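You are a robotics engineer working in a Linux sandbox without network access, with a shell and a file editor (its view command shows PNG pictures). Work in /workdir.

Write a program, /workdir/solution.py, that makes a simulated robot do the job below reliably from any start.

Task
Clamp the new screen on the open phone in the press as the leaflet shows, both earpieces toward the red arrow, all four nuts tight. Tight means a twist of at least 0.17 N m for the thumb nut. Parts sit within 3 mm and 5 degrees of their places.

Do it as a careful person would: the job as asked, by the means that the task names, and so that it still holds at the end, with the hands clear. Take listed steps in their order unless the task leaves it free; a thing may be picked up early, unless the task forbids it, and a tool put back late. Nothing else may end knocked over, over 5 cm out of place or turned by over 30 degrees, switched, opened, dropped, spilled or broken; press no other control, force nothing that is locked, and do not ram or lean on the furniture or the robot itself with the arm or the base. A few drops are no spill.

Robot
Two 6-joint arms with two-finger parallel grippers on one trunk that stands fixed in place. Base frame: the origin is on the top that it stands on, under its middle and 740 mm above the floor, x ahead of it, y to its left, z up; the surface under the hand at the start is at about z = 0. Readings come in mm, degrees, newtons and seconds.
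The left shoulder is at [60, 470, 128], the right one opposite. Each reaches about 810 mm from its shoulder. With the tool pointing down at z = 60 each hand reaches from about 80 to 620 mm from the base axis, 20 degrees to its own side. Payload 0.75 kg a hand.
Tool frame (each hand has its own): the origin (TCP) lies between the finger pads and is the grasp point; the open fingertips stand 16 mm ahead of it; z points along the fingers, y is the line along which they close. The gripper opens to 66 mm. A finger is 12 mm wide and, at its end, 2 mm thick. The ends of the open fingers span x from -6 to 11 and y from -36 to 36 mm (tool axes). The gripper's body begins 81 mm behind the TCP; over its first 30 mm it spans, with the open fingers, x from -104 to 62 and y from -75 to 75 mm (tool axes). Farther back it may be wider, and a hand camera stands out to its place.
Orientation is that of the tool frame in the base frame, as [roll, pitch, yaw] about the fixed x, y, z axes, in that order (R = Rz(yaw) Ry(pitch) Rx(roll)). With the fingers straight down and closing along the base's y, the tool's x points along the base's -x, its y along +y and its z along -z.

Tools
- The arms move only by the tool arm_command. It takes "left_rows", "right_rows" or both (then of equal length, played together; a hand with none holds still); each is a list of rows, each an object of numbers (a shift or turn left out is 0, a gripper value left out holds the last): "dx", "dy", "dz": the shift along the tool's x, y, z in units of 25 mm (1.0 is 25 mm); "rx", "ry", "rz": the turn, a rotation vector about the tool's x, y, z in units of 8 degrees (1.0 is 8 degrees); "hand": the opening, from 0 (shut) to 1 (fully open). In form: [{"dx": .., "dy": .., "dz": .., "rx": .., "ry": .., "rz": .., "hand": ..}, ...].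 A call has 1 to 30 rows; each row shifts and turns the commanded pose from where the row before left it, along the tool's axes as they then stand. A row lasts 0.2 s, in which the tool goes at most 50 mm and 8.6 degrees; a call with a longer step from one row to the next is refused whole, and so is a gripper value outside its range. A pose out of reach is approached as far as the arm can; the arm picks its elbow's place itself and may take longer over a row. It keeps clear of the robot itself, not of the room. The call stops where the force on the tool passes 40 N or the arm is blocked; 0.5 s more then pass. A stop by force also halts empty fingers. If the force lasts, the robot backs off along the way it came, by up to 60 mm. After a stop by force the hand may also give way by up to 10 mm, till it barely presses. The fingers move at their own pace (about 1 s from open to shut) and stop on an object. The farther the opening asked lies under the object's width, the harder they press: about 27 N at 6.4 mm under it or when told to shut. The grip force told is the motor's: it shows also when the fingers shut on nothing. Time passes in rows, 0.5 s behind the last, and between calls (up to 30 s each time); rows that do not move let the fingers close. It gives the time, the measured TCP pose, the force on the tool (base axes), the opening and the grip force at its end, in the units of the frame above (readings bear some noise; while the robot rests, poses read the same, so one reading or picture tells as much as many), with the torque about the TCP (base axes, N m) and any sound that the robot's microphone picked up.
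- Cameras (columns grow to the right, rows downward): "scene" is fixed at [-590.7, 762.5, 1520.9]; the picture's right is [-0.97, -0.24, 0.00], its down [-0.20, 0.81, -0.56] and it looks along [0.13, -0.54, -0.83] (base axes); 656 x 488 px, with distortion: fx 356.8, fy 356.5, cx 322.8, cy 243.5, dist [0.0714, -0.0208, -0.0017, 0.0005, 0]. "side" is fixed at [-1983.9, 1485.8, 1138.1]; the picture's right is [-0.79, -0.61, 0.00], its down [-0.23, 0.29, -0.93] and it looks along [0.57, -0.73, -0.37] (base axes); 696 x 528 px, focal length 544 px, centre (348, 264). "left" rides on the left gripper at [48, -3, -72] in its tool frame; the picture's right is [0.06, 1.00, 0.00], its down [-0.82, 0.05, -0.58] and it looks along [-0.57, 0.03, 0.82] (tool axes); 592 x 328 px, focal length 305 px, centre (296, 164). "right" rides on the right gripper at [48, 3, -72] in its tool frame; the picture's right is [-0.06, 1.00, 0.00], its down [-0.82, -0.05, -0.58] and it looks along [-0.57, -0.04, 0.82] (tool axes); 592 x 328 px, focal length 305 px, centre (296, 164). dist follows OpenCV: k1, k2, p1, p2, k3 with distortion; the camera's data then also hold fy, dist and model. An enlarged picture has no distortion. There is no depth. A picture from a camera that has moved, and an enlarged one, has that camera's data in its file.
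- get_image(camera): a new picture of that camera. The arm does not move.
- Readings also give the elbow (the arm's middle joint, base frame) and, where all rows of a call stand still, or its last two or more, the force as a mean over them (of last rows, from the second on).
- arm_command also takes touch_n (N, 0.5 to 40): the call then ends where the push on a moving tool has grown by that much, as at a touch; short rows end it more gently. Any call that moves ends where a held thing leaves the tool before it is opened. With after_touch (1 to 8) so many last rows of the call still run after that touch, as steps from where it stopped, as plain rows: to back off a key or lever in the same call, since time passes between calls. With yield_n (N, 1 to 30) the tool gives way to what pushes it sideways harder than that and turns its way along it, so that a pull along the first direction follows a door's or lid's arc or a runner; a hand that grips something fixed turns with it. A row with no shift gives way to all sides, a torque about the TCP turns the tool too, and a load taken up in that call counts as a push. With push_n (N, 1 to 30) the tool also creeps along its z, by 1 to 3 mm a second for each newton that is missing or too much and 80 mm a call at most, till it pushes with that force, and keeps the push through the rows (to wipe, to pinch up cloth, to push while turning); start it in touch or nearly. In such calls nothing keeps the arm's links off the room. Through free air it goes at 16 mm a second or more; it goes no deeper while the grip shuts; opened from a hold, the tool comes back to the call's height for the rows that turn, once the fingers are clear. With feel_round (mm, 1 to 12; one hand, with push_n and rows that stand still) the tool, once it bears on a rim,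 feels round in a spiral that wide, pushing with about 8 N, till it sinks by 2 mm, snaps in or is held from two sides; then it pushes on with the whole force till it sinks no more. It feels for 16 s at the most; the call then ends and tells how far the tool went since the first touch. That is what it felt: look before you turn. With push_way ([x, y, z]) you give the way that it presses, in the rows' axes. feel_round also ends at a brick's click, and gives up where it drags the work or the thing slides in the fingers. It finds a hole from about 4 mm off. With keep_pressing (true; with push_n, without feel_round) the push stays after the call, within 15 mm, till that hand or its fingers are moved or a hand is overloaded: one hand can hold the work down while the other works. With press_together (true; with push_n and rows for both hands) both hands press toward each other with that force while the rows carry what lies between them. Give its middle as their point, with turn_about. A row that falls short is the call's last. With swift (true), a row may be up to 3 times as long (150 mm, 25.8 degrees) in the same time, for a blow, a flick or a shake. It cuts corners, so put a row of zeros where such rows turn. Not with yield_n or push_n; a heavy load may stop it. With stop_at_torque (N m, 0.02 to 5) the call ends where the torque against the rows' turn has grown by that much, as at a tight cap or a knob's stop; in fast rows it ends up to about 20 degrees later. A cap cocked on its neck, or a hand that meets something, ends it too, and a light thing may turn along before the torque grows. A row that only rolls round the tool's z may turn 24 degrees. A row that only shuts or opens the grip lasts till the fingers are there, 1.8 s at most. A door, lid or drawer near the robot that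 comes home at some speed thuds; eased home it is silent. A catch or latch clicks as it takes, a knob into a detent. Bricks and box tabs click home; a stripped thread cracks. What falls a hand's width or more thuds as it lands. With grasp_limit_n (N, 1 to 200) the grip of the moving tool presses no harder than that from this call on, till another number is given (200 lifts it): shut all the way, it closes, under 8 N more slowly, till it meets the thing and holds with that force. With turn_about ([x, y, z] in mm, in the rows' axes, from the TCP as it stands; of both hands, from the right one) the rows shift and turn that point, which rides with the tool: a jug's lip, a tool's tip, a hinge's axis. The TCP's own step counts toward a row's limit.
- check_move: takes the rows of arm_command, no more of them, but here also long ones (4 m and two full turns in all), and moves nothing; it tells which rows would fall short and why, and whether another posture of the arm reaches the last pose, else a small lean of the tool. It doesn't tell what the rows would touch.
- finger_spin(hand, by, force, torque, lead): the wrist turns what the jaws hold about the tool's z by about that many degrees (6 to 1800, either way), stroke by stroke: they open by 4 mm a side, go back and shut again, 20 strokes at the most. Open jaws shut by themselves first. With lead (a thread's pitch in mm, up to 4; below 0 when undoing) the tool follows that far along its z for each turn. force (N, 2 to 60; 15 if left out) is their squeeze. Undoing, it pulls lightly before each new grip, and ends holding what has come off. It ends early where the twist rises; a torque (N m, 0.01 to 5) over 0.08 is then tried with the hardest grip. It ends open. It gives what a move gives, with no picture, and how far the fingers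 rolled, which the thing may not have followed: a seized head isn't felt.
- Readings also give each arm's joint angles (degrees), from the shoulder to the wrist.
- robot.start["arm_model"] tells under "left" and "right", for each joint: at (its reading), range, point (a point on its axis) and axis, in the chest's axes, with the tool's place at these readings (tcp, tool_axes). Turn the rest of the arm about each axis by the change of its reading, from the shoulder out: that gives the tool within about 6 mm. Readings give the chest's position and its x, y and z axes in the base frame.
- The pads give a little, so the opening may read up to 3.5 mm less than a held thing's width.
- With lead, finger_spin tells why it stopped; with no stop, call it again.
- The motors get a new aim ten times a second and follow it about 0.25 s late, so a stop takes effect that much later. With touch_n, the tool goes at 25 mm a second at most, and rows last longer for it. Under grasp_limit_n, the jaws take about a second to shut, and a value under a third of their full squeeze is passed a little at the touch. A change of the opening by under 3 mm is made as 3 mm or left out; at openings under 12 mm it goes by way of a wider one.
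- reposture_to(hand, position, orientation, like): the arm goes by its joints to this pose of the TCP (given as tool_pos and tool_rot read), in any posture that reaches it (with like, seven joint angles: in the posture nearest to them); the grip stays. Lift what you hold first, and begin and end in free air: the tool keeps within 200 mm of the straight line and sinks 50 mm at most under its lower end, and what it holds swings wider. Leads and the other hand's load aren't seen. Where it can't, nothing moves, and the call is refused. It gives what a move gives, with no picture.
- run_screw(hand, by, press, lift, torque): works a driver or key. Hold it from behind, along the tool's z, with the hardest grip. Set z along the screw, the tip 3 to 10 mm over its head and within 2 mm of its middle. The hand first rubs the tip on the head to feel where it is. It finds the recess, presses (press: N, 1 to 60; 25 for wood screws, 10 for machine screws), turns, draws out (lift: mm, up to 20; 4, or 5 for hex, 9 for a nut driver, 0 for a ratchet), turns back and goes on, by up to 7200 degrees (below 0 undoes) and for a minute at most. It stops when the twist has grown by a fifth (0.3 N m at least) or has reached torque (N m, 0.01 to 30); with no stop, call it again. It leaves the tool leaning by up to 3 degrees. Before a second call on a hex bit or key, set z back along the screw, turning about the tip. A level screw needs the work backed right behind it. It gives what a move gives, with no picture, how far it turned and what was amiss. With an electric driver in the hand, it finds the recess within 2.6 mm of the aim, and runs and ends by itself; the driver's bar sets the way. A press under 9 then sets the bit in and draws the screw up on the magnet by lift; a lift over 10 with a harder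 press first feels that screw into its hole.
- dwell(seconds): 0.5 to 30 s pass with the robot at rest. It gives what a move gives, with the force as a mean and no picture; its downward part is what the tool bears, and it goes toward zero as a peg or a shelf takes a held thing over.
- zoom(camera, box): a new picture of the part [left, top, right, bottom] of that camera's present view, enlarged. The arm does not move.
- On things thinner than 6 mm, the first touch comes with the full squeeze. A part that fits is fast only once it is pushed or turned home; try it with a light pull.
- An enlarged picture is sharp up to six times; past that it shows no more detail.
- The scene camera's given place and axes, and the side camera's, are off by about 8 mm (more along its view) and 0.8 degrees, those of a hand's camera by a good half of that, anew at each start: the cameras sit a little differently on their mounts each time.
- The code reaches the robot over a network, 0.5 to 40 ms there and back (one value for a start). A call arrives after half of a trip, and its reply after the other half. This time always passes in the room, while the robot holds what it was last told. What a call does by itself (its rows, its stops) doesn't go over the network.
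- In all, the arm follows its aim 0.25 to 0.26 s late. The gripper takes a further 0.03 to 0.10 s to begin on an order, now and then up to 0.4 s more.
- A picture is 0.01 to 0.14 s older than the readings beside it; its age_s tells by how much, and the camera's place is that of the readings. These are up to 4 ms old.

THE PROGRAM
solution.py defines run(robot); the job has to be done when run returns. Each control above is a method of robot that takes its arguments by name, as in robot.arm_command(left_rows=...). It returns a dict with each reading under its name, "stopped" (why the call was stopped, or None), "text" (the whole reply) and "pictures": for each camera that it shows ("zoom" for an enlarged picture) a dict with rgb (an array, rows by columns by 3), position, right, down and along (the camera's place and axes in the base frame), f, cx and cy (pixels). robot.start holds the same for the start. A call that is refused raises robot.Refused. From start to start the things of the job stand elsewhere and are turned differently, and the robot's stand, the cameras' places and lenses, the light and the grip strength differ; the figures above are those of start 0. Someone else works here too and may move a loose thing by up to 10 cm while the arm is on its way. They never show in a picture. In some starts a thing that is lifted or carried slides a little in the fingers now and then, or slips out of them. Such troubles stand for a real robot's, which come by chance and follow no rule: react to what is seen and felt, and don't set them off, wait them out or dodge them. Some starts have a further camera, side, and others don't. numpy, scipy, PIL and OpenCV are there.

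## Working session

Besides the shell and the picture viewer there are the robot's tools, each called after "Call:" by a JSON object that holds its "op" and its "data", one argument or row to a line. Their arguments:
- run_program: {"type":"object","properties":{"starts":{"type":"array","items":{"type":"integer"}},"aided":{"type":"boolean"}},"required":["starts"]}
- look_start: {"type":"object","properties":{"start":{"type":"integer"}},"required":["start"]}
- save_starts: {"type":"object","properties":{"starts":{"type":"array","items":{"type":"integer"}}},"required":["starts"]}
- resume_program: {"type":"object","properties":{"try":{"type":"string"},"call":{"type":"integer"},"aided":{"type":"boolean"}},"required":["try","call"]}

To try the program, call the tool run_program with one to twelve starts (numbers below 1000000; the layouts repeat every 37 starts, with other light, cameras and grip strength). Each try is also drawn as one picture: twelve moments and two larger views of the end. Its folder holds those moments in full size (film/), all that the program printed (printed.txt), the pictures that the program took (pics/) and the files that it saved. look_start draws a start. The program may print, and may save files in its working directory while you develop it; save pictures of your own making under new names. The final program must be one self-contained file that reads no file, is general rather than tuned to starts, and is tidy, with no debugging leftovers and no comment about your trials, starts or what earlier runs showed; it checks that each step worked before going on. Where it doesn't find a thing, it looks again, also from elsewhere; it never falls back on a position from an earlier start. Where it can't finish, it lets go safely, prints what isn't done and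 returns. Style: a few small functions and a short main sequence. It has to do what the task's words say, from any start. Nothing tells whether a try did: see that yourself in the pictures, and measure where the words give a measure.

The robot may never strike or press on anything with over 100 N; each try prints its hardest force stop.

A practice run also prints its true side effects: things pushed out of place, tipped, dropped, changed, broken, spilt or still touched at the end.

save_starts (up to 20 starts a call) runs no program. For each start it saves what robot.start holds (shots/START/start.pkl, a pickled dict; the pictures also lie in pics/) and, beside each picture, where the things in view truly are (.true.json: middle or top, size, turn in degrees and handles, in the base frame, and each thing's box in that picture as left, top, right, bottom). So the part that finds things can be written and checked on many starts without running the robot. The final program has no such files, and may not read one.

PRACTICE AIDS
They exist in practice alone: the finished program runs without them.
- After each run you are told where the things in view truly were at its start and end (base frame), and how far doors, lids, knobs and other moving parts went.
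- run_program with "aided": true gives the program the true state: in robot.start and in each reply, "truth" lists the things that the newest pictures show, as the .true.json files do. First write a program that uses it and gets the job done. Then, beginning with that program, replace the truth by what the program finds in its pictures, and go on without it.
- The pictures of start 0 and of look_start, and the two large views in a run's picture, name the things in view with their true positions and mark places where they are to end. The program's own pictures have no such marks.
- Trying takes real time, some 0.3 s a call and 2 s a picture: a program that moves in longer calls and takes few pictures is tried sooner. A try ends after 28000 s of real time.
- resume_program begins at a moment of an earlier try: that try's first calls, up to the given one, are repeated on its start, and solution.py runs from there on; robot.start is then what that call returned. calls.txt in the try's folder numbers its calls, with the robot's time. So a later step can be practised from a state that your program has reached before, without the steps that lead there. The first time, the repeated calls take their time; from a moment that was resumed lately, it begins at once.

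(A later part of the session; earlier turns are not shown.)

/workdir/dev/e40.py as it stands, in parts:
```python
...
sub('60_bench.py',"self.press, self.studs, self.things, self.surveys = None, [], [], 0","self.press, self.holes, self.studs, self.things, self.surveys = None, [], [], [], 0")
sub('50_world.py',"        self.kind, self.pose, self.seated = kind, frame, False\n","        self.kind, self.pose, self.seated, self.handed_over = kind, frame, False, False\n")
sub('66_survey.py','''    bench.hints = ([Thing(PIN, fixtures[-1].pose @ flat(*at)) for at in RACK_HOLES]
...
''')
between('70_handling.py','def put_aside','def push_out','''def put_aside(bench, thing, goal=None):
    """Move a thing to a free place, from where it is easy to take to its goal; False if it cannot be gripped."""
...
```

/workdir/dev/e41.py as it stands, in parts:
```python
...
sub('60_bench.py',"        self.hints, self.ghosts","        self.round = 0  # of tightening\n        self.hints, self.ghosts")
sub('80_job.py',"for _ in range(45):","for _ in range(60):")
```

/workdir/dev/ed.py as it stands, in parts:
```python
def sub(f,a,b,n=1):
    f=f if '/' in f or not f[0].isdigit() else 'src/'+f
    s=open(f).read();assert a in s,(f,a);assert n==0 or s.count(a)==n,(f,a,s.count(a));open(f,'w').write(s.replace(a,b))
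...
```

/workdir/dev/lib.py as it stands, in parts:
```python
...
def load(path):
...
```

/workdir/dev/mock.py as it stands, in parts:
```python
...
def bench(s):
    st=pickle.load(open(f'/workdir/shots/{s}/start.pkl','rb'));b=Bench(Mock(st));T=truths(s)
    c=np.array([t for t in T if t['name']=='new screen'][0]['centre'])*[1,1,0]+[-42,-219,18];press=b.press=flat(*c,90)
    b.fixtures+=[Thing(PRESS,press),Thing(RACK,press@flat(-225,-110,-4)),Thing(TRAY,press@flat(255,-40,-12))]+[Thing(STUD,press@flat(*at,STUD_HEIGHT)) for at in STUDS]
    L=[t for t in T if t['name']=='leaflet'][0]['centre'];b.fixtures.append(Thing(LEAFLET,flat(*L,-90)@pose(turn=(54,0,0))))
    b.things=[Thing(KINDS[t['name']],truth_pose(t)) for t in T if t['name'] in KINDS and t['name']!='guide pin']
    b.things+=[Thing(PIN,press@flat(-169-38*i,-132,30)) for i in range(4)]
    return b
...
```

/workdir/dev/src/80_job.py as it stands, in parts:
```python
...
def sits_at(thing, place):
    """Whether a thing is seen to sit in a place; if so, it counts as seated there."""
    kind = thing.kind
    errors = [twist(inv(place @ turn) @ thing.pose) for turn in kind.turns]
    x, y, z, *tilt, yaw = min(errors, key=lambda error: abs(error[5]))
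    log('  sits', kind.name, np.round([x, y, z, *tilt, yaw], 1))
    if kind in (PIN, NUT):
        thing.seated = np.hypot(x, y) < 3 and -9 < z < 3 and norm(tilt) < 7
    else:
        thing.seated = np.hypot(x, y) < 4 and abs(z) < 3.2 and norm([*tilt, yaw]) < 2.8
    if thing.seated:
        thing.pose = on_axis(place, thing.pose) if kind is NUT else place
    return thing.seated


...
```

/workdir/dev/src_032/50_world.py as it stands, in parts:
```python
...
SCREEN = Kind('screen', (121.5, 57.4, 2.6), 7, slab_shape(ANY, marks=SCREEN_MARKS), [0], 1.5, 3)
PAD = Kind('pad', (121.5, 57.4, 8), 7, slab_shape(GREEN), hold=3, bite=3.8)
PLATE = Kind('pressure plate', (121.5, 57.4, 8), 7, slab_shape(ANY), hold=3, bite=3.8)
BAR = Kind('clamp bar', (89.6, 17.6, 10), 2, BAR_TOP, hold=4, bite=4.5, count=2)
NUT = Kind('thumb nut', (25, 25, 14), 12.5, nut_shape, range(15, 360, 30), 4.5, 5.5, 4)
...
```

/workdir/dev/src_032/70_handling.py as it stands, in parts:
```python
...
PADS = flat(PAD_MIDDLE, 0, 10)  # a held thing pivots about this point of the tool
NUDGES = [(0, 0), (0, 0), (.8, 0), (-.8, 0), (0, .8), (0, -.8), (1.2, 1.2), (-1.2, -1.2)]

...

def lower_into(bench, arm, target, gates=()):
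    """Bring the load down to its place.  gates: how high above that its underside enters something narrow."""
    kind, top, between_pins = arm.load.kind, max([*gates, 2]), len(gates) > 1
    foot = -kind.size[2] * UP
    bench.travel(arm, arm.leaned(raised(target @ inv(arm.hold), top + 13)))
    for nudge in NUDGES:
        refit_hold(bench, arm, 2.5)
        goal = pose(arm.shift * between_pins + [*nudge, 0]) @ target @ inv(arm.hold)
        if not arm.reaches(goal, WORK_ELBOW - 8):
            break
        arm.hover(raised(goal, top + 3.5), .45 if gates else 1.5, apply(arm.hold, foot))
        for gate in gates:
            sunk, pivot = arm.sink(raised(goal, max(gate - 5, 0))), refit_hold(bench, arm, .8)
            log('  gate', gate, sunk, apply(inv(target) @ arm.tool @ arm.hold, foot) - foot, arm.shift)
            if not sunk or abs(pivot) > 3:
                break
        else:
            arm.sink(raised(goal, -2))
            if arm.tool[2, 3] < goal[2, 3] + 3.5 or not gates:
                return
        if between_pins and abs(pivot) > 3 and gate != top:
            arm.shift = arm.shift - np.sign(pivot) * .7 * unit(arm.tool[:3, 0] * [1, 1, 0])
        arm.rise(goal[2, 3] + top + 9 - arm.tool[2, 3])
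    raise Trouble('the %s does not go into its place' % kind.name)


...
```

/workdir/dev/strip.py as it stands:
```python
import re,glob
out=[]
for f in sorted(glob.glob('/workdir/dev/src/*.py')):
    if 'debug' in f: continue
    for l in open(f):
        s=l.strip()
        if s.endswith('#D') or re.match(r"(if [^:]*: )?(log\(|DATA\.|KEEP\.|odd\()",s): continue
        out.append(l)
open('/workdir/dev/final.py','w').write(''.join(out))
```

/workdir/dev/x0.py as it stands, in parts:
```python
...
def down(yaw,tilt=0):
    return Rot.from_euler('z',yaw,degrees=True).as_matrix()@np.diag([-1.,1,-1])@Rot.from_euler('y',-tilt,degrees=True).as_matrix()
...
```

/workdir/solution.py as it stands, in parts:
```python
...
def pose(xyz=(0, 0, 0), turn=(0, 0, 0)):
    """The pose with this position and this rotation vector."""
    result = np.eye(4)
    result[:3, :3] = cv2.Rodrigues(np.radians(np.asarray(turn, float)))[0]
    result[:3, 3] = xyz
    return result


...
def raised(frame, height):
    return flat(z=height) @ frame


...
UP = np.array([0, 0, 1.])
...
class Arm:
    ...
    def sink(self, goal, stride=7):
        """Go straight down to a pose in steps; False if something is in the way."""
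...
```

```bash
cd /workdir/runs; cat 034_start80/printed.txt | head -5; for d in 032_* 034_*; do echo -n "$d "; grep -B1 -E "^DONE (bed|phone|screen|pad|pressure plate)" $d/out.txt | grep sits | sed -E 's/ *sits ([a-z ]+) \[ *([-0-9.]+) +([-0-9.]+).*/\1 \2/' | tr '\n' ';'; echo; done; for d in 032_start61 034_start79 034_start80 034_start82 034_start84 034_start87; do echo == $d; grep -v -E "FORCE|TEXT" $d/out.txt | awk '/PICK clamp bar/{f=1} /PICK thumb/{f=0} f' | grep -E "grip|gate|DONE|sits|hold|sink 0.0" | cut -c1-150; done
```

```text
032_start37 bed -0.2;phone -0.1;screen 0.;pad -1.1;pressure plate -1.6;
032_start38 bed 0.6;phone -0.3;screen 0.;pad -1.9;pressure plate 1.1;
032_start48 bed 0.5;phone -0.3;screen -0.5;pad -0.2;pressure plate 1.6;
032_start49 bed -0.8;phone -0.3;screen -0.5;pad -1.5;pressure plate 2.7;
032_start58 bed 0.;phone 0.5;screen -0.8;pad -0.9;
032_start59 bed 0.7;phone -0.6;screen 0.1;pad -0.6;pressure plate -1.7;
032_start61 bed -0.;phone -0.9;screen 0.3;pad -0.7;pressure plate -1.2;
032_start63 bed 0.;phone -1.1;screen -1.9;pad -0.7;pressure plate 0.5;
032_start64 bed -0.6;phone -0.2;screen -1.7;pad -2.;pressure plate 1.6;
032_start70 bed 0.;phone -0.8;screen -0.7;pad -1.;pressure plate 1.4;
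032_start72 bed -0.3;phone -0.2;screen -0.8;pad -0.7;pressure plate -1.8;
032_start73 bed -0.5;phone -0.5;screen -1.6;pad -0.5;pressure plate 1.9;
034_start76 bed 0.3;phone -0.4;screen -0.8;pad -2.2;pressure plate 1.5;
034_start77 bed 0.1;phone -0.2;screen -0.7;pad -0.4;pressure plate -1.4;
034_start78 bed -0.7;phone -0.3;screen -0.5;pad -1.2;pressure plate 0.2;
034_start79 bed 1.2;phone -0.5;screen -1.1;pad -0.9;pressure plate 0.5;
034_start80 bed 0.3;phone -0.7;screen 0.2;pad -1.2;pressure plate 1.1;
034_start81 bed -0.8;phone -0.6;screen -1.;pad -0.9;pressure plate -0.7;
034_start82 bed 0.6;phone -0.6;screen -1.4;pad -1.6;pressure plate 1.7;
034_start83 bed 0.5;phone -0.6;screen -0.7;pad -0.5;pressure plate 0.7;
034_start84 bed 0.1;phone -1.1;screen -0.8;pad -2.4;pressure plate -1.4;
034_start87 bed 1.;phone -0.1;screen -0.8;pad -1.6;pressure plate 1.7;
034_start88 bed 0.4;phone -0.7;screen -0.7;pad -0.5;pressure plate 1.4;
034_start89 bed -0.8;phone -0.8;screen -1.2;pad 0.1;pressure plate 1.6;
== 032_start61
  sits clamp bar [-133.9   27.6  -52.2   -1.4   -0.    38.4]
  grip [ 1.  0.  8.  0. -0.  0.] 29.6 [82. 38. 73. -1. 70. 43.] [66. 36. 66. -0. 78. 66.]
   sink 0.0 [0.24 0.25 0.39] [0.2, 0.1, 4.4]
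  hold [ 0.3 -0.1 -1.2  0.   0.5  0.2] 0.87 46 opening 16.9
   sink 0.0 [-0.1  -0.17 -0.05] [1.6, 3.3, 5.8]
  hold [-0.   0.   0.1 -0.1 -0.1 -0.1] 0.83 45 opening 16.9
  gate 17.799999999999997 True [-0.07  0.23 12.63] [0. 0. 0.]
   sink 0.0 [-0.11 -0.95 -2.24] [1.5, 5.2, 8.5]
  sits clamp bar [-0.8 -0.3  2.2 -0.1  0.1 -0. ]
DONE clamp bar 789.9
  grip [ -1.   0.   8.   0.  -0. 180.] 29.6 to [129.  66.  10.   0.   0. -90.]
   sink 0.0 [ 0.07  0.36 -0.12] [0.1, 1.8, 6.8]
  hold [ 0.3 -0.   0.2  0.1 -0.4  0.2] 0.89 47 opening 16.9
   sink 0.0 [-0.83 -0.21 -2.37] [-0.8, -6.5, 4.4]
  sits clamp bar [135.7  15.8 -53.8   0.2  -1.3  89.9]
  grip [ 1.  0.  9.  0. -0.  0.] 29.6 [-80.  21. 104.  -0.  53.  13.] [-62.  21.  92.   1.  66. -60.]
   sink 0.0 [0.33 0.52 0.05] [1.4, -4.1, 7.0]
  hold [ 0.2 -0.1 -0.7 -0.1  0.2 -0.2] 0.83 49 opening 17.1
   sink 0.0 [ 0.03 -0.14  0.28] [1.3, -0.5, 5.5]
  hold [ 0.  -0.  -0.   0.   0.1  0. ] 0.9 54 opening 17.1
  gate 17.799999999999997 True [-0.59 -0.08 12.46] [0. 0. 0.]
   sink 0.0 [-0.42  0.62 -1.59] [2.8, -2.4, 8.4]
  sits clamp bar [-0.4 -0.7  1.   0.  -0.7  0.1]
DONE clamp bar 885.6
== 034_start79
  sits clamp bar [-180.1  305.9  -54.7   -0.5   -1.3  -83.7]
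  grip [ 1.  0. 11.  0. -0.  0.] 29.6 [ 12.  11. 118.   1.  51. -84.] [67. 16. 99. -1. 65. 69.]
  sits clamp bar [-132.3  341.   -52.8    0.1   -0.   -69.1]
  grip [ -1.   0.   8.   0.  -0. 180.] 29.6 [  7.   3. 130.  -1.  47.  78.] [ 67.  16. 100.  -1.  65.  69.]
   sink 0.0 [ 0.34  0.52 -0.44] [1.9, 1.9, 9.3]
  hold [ 0.6 -0.1 -2.3  0.1  1.8 -0.1] 0.94 59 opening 16.8
   sink 0.0 [-0.12  0.36  0.36] [0.5, 1.7, 6.7]
  hold [ 0.1  0.  -0.4  0.1  0.4  0.1] 0.88 56 opening 16.8
  gate 17.799999999999997 True [-0.2   0.68 12.05] [0. 0. 0.]
   sink 0.0 [-0.95 -0.62 -1.79] [2.9, 5.8, 9.2]
  sits clamp bar [ 0.8  0.2  2.3  0.1 -0.1  0.1]
DONE clamp bar 748.6
  sits clamp bar [-27.  450.7 -53.    0.3  -0.3 -45.6]
  grip [ -1.   0.   8.   0.  -0. 180.] 29.6 [  1. -15. 151.  -1.  45.  48.] [71. 29. 79. -1. 72. 72.]
   sink 0.0 [-0.    0.64  0.06] [-0.1, 0.0, 8.0]
  hold [ 0.1  0.  -0.7  0.   0.6 -0. ] 0.92 59 opening 16.8
   sink 0.0 [-0.73  0.01  0.08] [1.3, 2.6, 5.5]
  hold [ 0.   0.  -0.1 -0.1  0.1 -0. ] 0.84 54 opening 16.8
  gate 17.799999999999997 True [-0.63 -0.19 12.98] [0. 0. 0.]
   sink 0.0 [-0.34 -0.57 -1.74] [0.9, 3.9, 10.6]
  sits clamp bar [ 0.6 -0.5  1.7  0.1 -0.1 -0.1]
DONE clamp bar 794.7
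== 034_start80
  sits clamp bar [116.  -19.3 -53.9   0.1  -1.5  48.1]
  grip [-11.   0.   9.   0.  -0.   0.] 29.6 [56. 34. 80.  6. 65.  8.] [ 66.  13. 102.   7.  64.  66.]
   sink 0.0 [-0.17 -0.37 -0.77] [2.8, 2.4, 5.7]
  hold [ 0.2 -0.1 -1.6  0.1  1.5 -0. ] 0.62 50 opening 17.0
   sink 0.0 [-0.35 -0.11 -0.46] [0.1, 3.1, 6.7]
  hold [ 0.1  0.  -0.3  0.1  0.3  0.1] 0.69 55 opening 17.0
  gate 17.799999999999997 True [ 0.13  0.1  13.33] [0. 0. 0.]
   sink 0.0 [ 0.04 -0.54 -2.04] [1.0, 1.2, 9.8]
  sits clamp bar [-0.5  0.9  2.1 -0.1  1.5 -0.2]
DONE clamp bar 621.1
  sits clamp bar [ -35.5 -351.3  -53.2    0.6   -1.    13.1]
  grip [13.  0.  8.  0. -0.  0.] 29.6 [ 34. -20. 155.   7.  44.  20.] [67. 27. 80.  7. 72. 67.]
   sink 0.0 [0.32 0.22 0.86] [-2.2, -0.9, 9.5]
  hold [-0.7 -0.  -1.  -0.   2.2  0.3] 0.84 37 opening 17.0
   sink 0.0 [ 0.29  0.63 -0.23] [0.6, 3.9, 6.1]
  hold [ 0.1  0.   0.  -0.  -0.2 -0.2] 0.86 38 opening 17.0
  gate 17.799999999999997 True [-0.31 -0.76 12.92] [0. 0. 0.]
   sink 0.0 [-0.24 -0.45 -1.68] [2.5, 7.1, 12.4]
  sits clamp bar [-0.5 -1.1  1.7 -0.3  0.2  0.1]
DONE clamp bar 661.8
== 034_start82
  sits clamp bar [-191.4  -79.9  -53.9   -0.1   -1.3   28.5]
  grip [ 1.  0.  9.  0. -0.  0.] 29.6 [ 70.   8. 125.  -7.  49.  41.] [52. 31. 75. -5. 75. 50.]
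   sink 0.0 [-0.07  0.33 -1.04] [1.0, 2.5, 6.6]
  hold [-0.1 -0.2 -0.3  0.1 -0.1  0. ] 0.86 60 opening 16.8
   sink 0.0 [-0.23  0.22 -0.24] [2.1, 1.5, 5.2]
  hold [ 0.  -0.   0.   0.1 -0.   0.1] 0.86 59 opening 16.8
  gate 17.799999999999997 True [ 0.28  0.35 12.54] [0. 0. 0.]
   sink 0.0 [-0.54 -0.18 -1.37] [5.6, 7.5, 10.3]
  sits clamp bar [ 0.7  1.   0.3 -0.1  0.4 -0. ]
DONE clamp bar 690.9
  sits clamp bar [ -69.3 -486.1  -52.1    1.    -0.4   42.4]
  grip [ 1.  0.  8.  0. -0.  0.] 29.6 [ -6.  -4. 140.  -4.  46. -51.] [57. 46. 49. -5. 87. 55.]
   sink 0.0 [-0.05  0.1  -0.22] [1.1, -0.2, 7.4]
  hold [ 0.4 -0.2 -1.9  0.1  0.9  0.5] 0.8 53 opening 16.8
   sink 0.0 [-0.2  -0.24 -0.85] [0.8, 2.2, 5.3]
  hold [ 0.   0.  -0.1  0.   0.1 -0.1] 0.86 56 opening 16.8
  gate 17.799999999999997 True [ 0.41  0.49 13.3 ] [0. 0. 0.]
   sink 0.0 [-0.55  0.17 -3.34] [2.7, 3.1, 9.9]
  sits clamp bar [ 0.1 -0.8  1.3 -0.1 -0.8  0.3]
DONE clamp bar 748.2
== 034_start84
  sits clamp bar [127.2 -18.1 -54.    0.5  -1.6 -39.7]
  grip [ 1.  0.  9.  0. -0.  0.] 29.6 [ 76.  20. 104.   3.  58. -66.] [60. 20. 93.  1. 69. 58.]
   sink 0.0 [-0.17  0.38  0.06] [-0.5, 0.8, 5.8]
  hold [ 0.3 -0.1 -2.3  0.1  1.6  0.2] 0.93 56 opening 16.8
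   sink 0.0 [ 0.48 -0.25 -0.45] [-0.4, 1.6, 5.4]
  hold [ 0.2 -0.  -0.4  0.2  0.4  0. ] 0.83 50 opening 16.8
  gate 17.799999999999997 True [-0.52  0.1  13.33] [0. 0. 0.]
   sink 0.0 [-0.27 -1.03 -1.83] [1.2, 3.6, 9.5]
  sits clamp bar [-0.   1.   0.9  0.  -0.8  0.2]
DONE clamp bar 712.7
  sits clamp bar [-207.4  437.8  -53.     0.9    0.5  -59.9]
  grip [ -1.   0.   8.   0.  -0. 180.] 29.6 [  2.  23. 100.  -0.  59.  61.] [64. 33. 72.  1. 77. 63.]
   sink 0.0 [-0.57  0.23 -0.34] [1.6, 0.2, 5.0]
  hold [ 0.6 -0.1 -1.1 -0.   0.8 -0. ] 0.89 50 opening 16.8
   sink 0.0 [-0.44  0.48  0.  ] [0.8, 0.5, 4.8]
  hold [ 0.  -0.1 -0.2  0.   0.1  0.2] 0.79 45 opening 16.8
  gate 17.799999999999997 True [-0.18  0.4  12.76] [0. 0. 0.]
   sink 0.0 [-0.43 -0.25 -1.93] [2.1, 3.7, 9.5]
  sits clamp bar [ 0.5 -0.4  1.3 -0.   0.6  0.2]
DONE clamp bar 755.4
== 034_start87
  sits clamp bar [ -74.6 -171.2  -53.7    0.4   -0.9   16.3]
  grip [ 1.  0.  9.  0. -0.  0.] 29.6 [ 41.   5. 128.  -0.  45.  26.] [51. 29. 78. -0. 72. 51.]
   sink 0.0 [-0.48 -0.24 -0.39] [0.9, 1.1, 6.8]
  hold [ 0.3 -0.3 -1.2  0.1  0.9  0. ] 0.87 53 opening 16.7
   sink 0.0 [0.55 0.41 1.03] [2.2, 2.2, 4.9]
  hold [ 0.1  0.  -0.1  0.2  0.1  0. ] 0.93 56 opening 16.7
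  gate 17.799999999999997 True [-0.96 -0.9  11.9 ] [0. 0. 0.]
   sink 0.0 [-0.16 -0.08 -1.64] [1.8, 1.9, 10.7]
  sits clamp bar [-0.5  0.4  0.8 -0.1 -0.5  0. ]
DONE clamp bar 743.3
  sits clamp bar [ -7.  334.5 -52.8   0.2   0.2 -23.6]
  grip [ -1.   0.   8.   0.  -0. 180.] 29.6 [ 21.   9. 122.  -0.  48.  45.] [56. 43. 54. -0. 82. 56.]
   sink 0.0 [-0.1   0.48  0.07] [-0.6, -0.4, 4.3]
  hold [-0.1 -0.2 -0.2  0.   0.2  0.2] 0.89 51 opening 16.7
   sink 0.0 [ 0.12  0.26 -0.01] [2.6, 3.1, 5.8]
  hold [ 0.  -0.1 -0.   0.2  0.1  0.1] 0.82 47 opening 16.7
  gate 17.799999999999997 True [ 0.47  1.02 12.76] [0. 0. 0.]
   sink 0.0 [ 0.41 -0.14 -1.8 ] [-2.1, -0.4, 7.6]
  sits clamp bar [ 0.9 -0.2  0.8  0.2  0.3 -0.1]
DONE clamp bar 783.8
```

```bash
cd /workdir/dev; grep -n "def grip_of" -A22 src/*.py; grep -n "def grips" -A32 src/*.py; grep -n "    def plan(" -A45 src/60_bench.py
```

```text
src/60_bench.py:12:def grip_of(kind, pitch, bite, shift=0):
src/60_bench.py-13-    """The tool's pose in the frame of a thing that it grips."""
src/60_bench.py-14-    middle = 0 if kind is NUT and not pitch else PAD_MIDDLE
src/60_bench.py-15-    return flat(shift, 0, -kind.hold) @ DOWN @ pose(turn=(0, pitch, 0)) @ flat(-middle, 0, bite - TIP)
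src/60_bench.py-16-
src/60_bench.py-17-
src/60_bench.py-18-class Bench:
src/60_bench.py-19-    """The arms and all that stands around them."""
src/60_bench.py-20-
src/60_bench.py-21-    def __init__(self, robot):
src/60_bench.py-22-        self.robot = robot
src/60_bench.py-23-        self.arms = [Arm(robot, side) for side in ('right', 'left')]
src/60_bench.py-24-        self.press, self.holes, self.studs, self.things, self.surveys = None, [], [], [], 0
src/60_bench.py-25-        self.round = 0  # of tightening
src/60_bench.py-26-        self.hints, self.ghosts = [], []  # where parts may stand, and finds that a close look did not bear out
src/60_bench.py-27-        self.fixtures = [Thing(TABLE, flat()), post(0, 0, 52, 50), post(0, 0, 36, 100), post(0, 0, 26, 600)]
src/60_bench.py-28-        for arm in self.arms:
src/60_bench.py-29-            x, y, _ = arm.links.shoulder
src/60_bench.py-30-            self.fixtures += [post(x, y, 109, 20), post(x, y, 67, 170)]
src/60_bench.py-31-            arm.home = flat(x + 260, y, 230) @ DOWN
src/60_bench.py-32-
src/60_bench.py-33-    def loose(self, kind):
src/60_bench.py-34-        return [thing for thing in self.things if thing.kind is kind and not thing.seated]
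71:    def plan(self, thing, targets, lift, arms, upright=False):
72-        """The best move that carries a thing to one of these targets, or None.  upright: with the tool along its z."""
73-        kind, obstacles, width, best = thing.kind, self.obstacles(thing), thing.kind.size[1], (np.inf, None)
74-        lean = max(lean_of(thing.pose), lean_of(targets[0]))
75-        pitches = [0] if upright else PITCHES if lean < 15 else sorted(range(-174, 181, 6), key=abs)
76-        shifts = (0, 12, -12, 24, -24) if kind.size[0] > 50 else [0]
77-        sets = [kind.turns] if len(kind.turns) > 1 else [kind.turns, kind.turns @ flat(yaw=180)]
78-        options = itertools.product((0, 1.5, 3, 5, 6, 8, 11), (6, 3.5), shifts, pitches, arms, sets)
79-        for shallow, gap, shift, pitch, arm, turns in options:
80-            cost = abs(shift) / 5 + shallow / 3 + (6 - gap) / 3
81-            if cost + (abs(pitch) / 4 if lean < 15 else 0) >= best[0] or kind.hold + kind.bite - shallow < 1.4:
82-                continue
83-            grip, opening = grip_of(kind, pitch, kind.bite - shallow, shift), min(width + 2 * gap, FULL_OPENING)
84-            places = (targets[:, None] @ turns).reshape(-1, 4, 4)
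85-            if cost + self.strain(arm, places @ grip).min() >= best[0]:
86-                continue
87-            take, i = self.best_pose(arm, thing.pose @ turns @ grip, min(lift, 15), opening, obstacles)
88-            if cost + take < best[0]:
89-                put, j = self.best_pose(arm, places @ grip, lift, width + 6, obstacles)
90-                if cost + take + put < best[0]:
91-                    best = cost + take + put, Move(arm, turns[i] @ grip, opening, places[j] @ inv(turns[i]))
92-        return best[1]
93-
94-    def far_over(self, move):
95-        """Whether a move stretches its arm far over to the other arm's side."""
96-        over = -move.target[1, 3] * np.sign(move.arm.links.shoulder[1])
97-        return over > 25 and self.strain(move.arm, move.target @ move.grip) > 2.8
98-
99-    def plan_aside(self, thing, arms, goal):
100-        """The best move that sets a thing down in a free place on its way to a goal, as upright as it can, or None."""
101-        kind, spots, lean = thing.kind, lattice((110, -420, 10), (410, 300, 10), 20), lean_of(thing.pose)
102-        if kind is PIN and lean < 15:
103-            holes = [hole for hole in self.holes if all(other.distance(hole[:3, 3]) > 3 for other in self.things)]
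104-            return self.plan(thing, np.array(holes), 15, arms) if holes else None
105-        room = np.min([other.distance(spots) for other in self.obstacles(thing) if other.kind is not TABLE], 0)
106-        spots = spots[(room > norm(kind.size[:2]) / 2 + 22) & (norm(spots - thing.middle, axis=1) > 35)] * [1, 1, 0]
107-        stretch = np.maximum(norm(spots - self.nearest(goal).links.shoulder, axis=1), 500)
108-        spots = spots[np.argsort(stretch + norm(spots - thing.middle, axis=1) / 4)]
109-        rolls = (90, 98) if lean > 115 else (0, 18) if lean > 60 else [0]
110-        for roll, batch in itertools.product(rolls, np.array_split(spots[:80], 8)):
111-            sweep = 360 if roll else 180 if kind.size[0] > 50 else 1
112-            stances = [kind.lying(roll, yaw) @ kind.turns[0] for yaw in range(0, sweep, 30)]
113-            height = -Thing(kind, stances[0]).points()[:, 2].min()
114-            targets = [pose(spot + height * UP) @ stance for spot in batch for stance in stances]
115-            move = targets and self.plan(thing, np.array(targets), 15, arms)
116-            if move:
```

```bash
cd /workdir/dev; cp -r src src_034; python3 - <<'E'
from ed import sub
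sub('50_world.py',"BAR_TOP, hold=4, bite=4.5, count=2)","BAR_TOP, hold=4, bite=3, count=2)",1)
sub('70_handling.py','''def lower_into(bench, arm, target, gates=()):''','''def landing(bench, arm):
    """How far off its place in the press the load is aimed in the last step down."""
    kind, arrow = arm.load.kind, bench.press[:3, 0]
    if kind is BAR:  # fingertips that rest on the plate would drag it along as they open
        return 1.2 * UP
    if kind in (SCREEN, PAD, PLATE):  # a pressing hand slides outward; tightening draws these away from the arrow
        inward = np.sign((arm.links.shoulder - bench.press[:3, 3]) @ arrow)
        return (inward + .5) * arrow + FIRM
    return FIRM


def lower_into(bench, arm, target, gates=()):''',1)
sub('70_handling.py',"            arm.sink(raised(goal, -2))\n","            arm.sink(pose(landing(bench, arm) if gates else FIRM) @ goal)\n",1)
sub('70_handling.py',"NUDGES = [","FIRM = -2 * UP  # the aim, from its place, that sets a thing down firmly\nNUDGES = [",1)
sub('80_job.py',"thing.seated = np.hypot(x, y) < 4 and abs(z) < 3.2","thing.seated = np.hypot(x, y) < 3 and abs(z) < 3.2",1)
E
diff -r src src_034; grep -n "^UP\b" src/*.py; grep -n "sits_at" src/*.py; ./build.sh; (time timeout 400 python3 mk.py 2) 2>&1 | tail -8; cd ../runs; for d in 032_* 034_* 033_* 031_*; do echo "$d $(wc -l < $d/calls.txt) $(stat -c %y $d/out.txt $d/calls.txt $d/solution.py $d/pics/000_left.png | cut -c12-19 | tr '\n' ' ')"; done
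```

```text
diff -r src/50_world.py src_034/50_world.py
25c25
< BAR = Kind('clamp bar', (89.6, 17.6, 10), 2, BAR_TOP, hold=4, bite=3, count=2)
---
> BAR = Kind('clamp bar', (89.6, 17.6, 10), 2, BAR_TOP, hold=4, bite=4.5, count=2)
diff -r src/70_handling.py src_034/70_handling.py
6d5
< FIRM = -2 * UP  # the aim, from its place, that sets a thing down firmly
114,124d112
< def landing(bench, arm):
<     """How far off its place in the press the load is aimed in the last step down."""
<     kind, arrow = arm.load.kind, bench.press[:3, 0]
<     if kind is BAR:  # fingertips that rest on the plate would drag it along as they open
<         return 1.2 * UP
<     if kind in (SCREEN, PAD, PLATE):  # a pressing hand slides outward; tightening draws these away from the arrow
<         inward = np.sign((arm.links.shoulder - bench.press[:3, 3]) @ arrow)
<         return (inward + .5) * arrow + FIRM
<     return FIRM
< 
< 
142c130
<             arm.sink(pose(landing(bench, arm) if gates else FIRM) @ goal)
---
>             arm.sink(raised(goal, -2))
diff -r src/80_job.py src_034/80_job.py
25c25
<         thing.seated = np.hypot(x, y) < 3 and abs(z) < 3.2 and norm([*tilt, yaw]) < 2.8
---
>         thing.seated = np.hypot(x, y) < 4 and abs(z) < 3.2 and norm([*tilt, yaw]) < 2.8
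src/15_shapes.py:11:UP = np.array([0, 0, 1.])
src/80_job.py:16:def sits_at(thing, place):
src/80_job.py:50:        if not (refit(bench, thing, [arm.close_up(thing.points(10))], 1.3, 1.5) and sits_at(thing, place)):
src/80_job.py:74:    if not sits_at(thing, nearest_of(free, thing.pose)) and not riders(bench, thing):
1831 ../solution.py
== 2 [1] 12s  pin:r(p8)  pin:r(p8)  pin:r  pin:r bed:l(p16) hone:l(p25) reen:l(p25) pad:l(p25) ASIDE  nut:r late:r  bar:r  bar:r  nut:r  nut:r  nut:r  nut:r

real	0m12.570s
user	0m12.606s
sys	0m0.086s
032_start37 3049 22:03:17 00:00:00 20:47:26 00:00:00 
032_start38 3340 22:13:38 00:00:00 20:47:25 00:00:00 
032_start48 3284 22:13:44 00:00:00 20:47:50 00:00:00 
032_start49 2347 21:47:08 00:00:00 20:48:27 00:00:00 
032_start58 2624 21:54:22 00:00:00 20:48:27 00:00:00 
032_start59 3558 22:15:58 00:00:00 20:47:56 00:00:00 
032_start61 2736 21:55:15 00:00:00 20:48:29 00:00:00 
032_start63 3537 22:16:02 00:00:00 20:48:23 00:00:00 
032_start64 2364 21:52:44 00:00:00 20:47:56 00:00:00 
032_start70 3236 22:04:33 00:00:00 20:47:55 00:00:00 
032_start72 2364 21:47:08 00:00:00 20:47:25 00:00:00 
032_start73 2756 21:57:49 00:00:00 20:47:25 00:00:00 
034_start76 2696 23:27:01 00:00:00 22:23:45 00:00:00 
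034_start77 2747 23:27:29 00:00:00 22:24:17 00:00:00 
034_start78 2709 23:27:00 00:00:00 22:23:46 00:00:00 
034_start79 3201 23:56:10 00:00:00 22:24:44 00:00:00 
034_start80 2614 23:27:06 00:00:00 22:24:43 00:00:00 
034_start81 2508 23:23:45 00:00:00 22:24:39 00:00:00 
034_start82 2813 23:30:54 00:00:00 22:24:13 00:00:00 
034_start83 2903 23:38:45 00:00:00 22:24:15 00:00:00 
034_start84 2367 23:19:54 00:00:00 22:24:43 00:00:00 
034_start87 3767 00:17:56 00:00:00 22:24:16 00:00:00 
034_start88 2383 23:20:57 00:00:00 22:23:42 00:00:00 
034_start89 2283 23:17:21 00:00:00 22:23:44 00:00:00 
033_start8  22:22:35 00:00:00 
031_start8 19 00:00:00 20:30:52 00:00:00 
bash: 033_start8/calls.txt: No such file or directory
stat: cannot statx '033_start8/out.txt': No such file or directory
stat: cannot statx '033_start8/calls.txt': No such file or directory
stat: cannot statx '031_start8/out.txt': No such file or directory
```

```bash
cd /workdir/dev; cp final.py final_034.py; python3 strip.py; diff final_034.py final.py; cp final.py ../solution.py; cd ..; python3 -m pyflakes solution.py 2>&1 | head; python3 -c "import solution; print('ok')"; grep -n -E "log\(|pickle|DATA|TRACE|#D|open\(" solution.py; awk 'length>120' solution.py | wc -l; cat dev/mk.py | head -30
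```

```text
760c760
< BAR = Kind('clamp bar', (89.6, 17.6, 10), 2, BAR_TOP, hold=4, bite=4.5, count=2)
---
> BAR = Kind('clamp bar', (89.6, 17.6, 10), 2, BAR_TOP, hold=4, bite=3, count=2)
1275a1276
> FIRM = -2 * UP  # the aim, from its place, that sets a thing down firmly
1377a1379,1389
> def landing(bench, arm):
>     """How far off its place in the press the load is aimed in the last step down."""
>     kind, arrow = arm.load.kind, bench.press[:3, 0]
>     if kind is BAR:  # fingertips that rest on the plate would drag it along as they open
>         return 1.2 * UP
>     if kind in (SCREEN, PAD, PLATE):  # a pressing hand slides outward; tightening draws these away from the arrow
>         inward = np.sign((arm.links.shoulder - bench.press[:3, 3]) @ arrow)
>         return (inward + .5) * arrow + FIRM
>     return FIRM
> 
> 
1394c1406
<             arm.sink(raised(goal, -2))
---
>             arm.sink(pose(landing(bench, arm) if gates else FIRM) @ goal)
1648c1660
<         thing.seated = np.hypot(x, y) < 4 and abs(z) < 3.2 and norm([*tilt, yaw]) < 2.8
---
>         thing.seated = np.hypot(x, y) < 3 and abs(z) < 3.2 and norm([*tilt, yaw]) < 2.8
python3.13: No module named pyflakes
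ok
0
# dry run against the kinematic mock, with vision stubbed out
from d6 import *
import lib, mock
from mock import Mock
class M(Mock):
    Refused=KeyError;tq=.6
    def arm_command(s,**k):
        r=(k.get('left_rows') or k.get('right_rows'))[0];s.tq=(-.3 if np.random.rand()<.9 else .5) if r.get('rz',0)<0 else .6
        return Mock.arm_command(s,**k)
    def dwell(s,seconds):s.r['clock']+=seconds;return s.rep()
    def check_move(s,**k):
        h=[h for h in s.P if h+'_rows' in k][0];P=s.P[h]
        for r in k[h+'_rows']: P=P@pose([r.get(a,0)*25 for a in('dx','dy','dz')],[r.get(a,0)*8 for a in('rx','ry','rz')])
        v=P[:2,3]-[60,470*(1 if h=='left' else -1)];rad=abs(P[:2,1]@unit(v))>.5;tilt=P[:2,2]@unit(v)
        return dict(text='would fall short: row 4, 5' if norm(v)<(155 if rad or abs(tilt)<.25 else 135) else 'ok')
    def rep(s):
        for h in('left','right'):
            q6=s.r[h+'_joint angles'][-1] if 0 else 0;s.r[h+'_ft_torque']=[0,0,s.tq]
            if s.r[h+'_opening']<1: s.r[h+'_opening']=22.1
        return Mock.rep(s)
K={k.name:k for k in PARTS+[PRESS,STUD,RACK,TRAY,LEAFLET,WALL]}
def world(st):
    b,V,T,D,un,fx=mk(st);th,fx=pickle.load(open(f'/tmp/stock{st}.pkl','rb'))
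    b.things=[Thing(K[n],p) for n,p in th];b.fixtures=b.fixtures[:8]+[Thing(K[n],p) for n,p in fx]
    m=b.robot=M(D['start'])
    for a in b.arms: a.robot=m;a.read(m.rep());a.aim=a.q
    b.studs=[stud_frame(b,t.pose) for t in b.fixtures if t.kind is STUD]
    b.holes=sorted((b.press @ flat(*at, PIN_HEIGHT) for at in HOLES), key=lambda hole: -hole[1, 3])
    return b
lib.refit=lambda *a:True;lib.identify=lambda *a:True;lib.check_grip=lambda *a:None;lib.refit_hold=lambda *a:0;lib.find_collar=lambda *a:None
```

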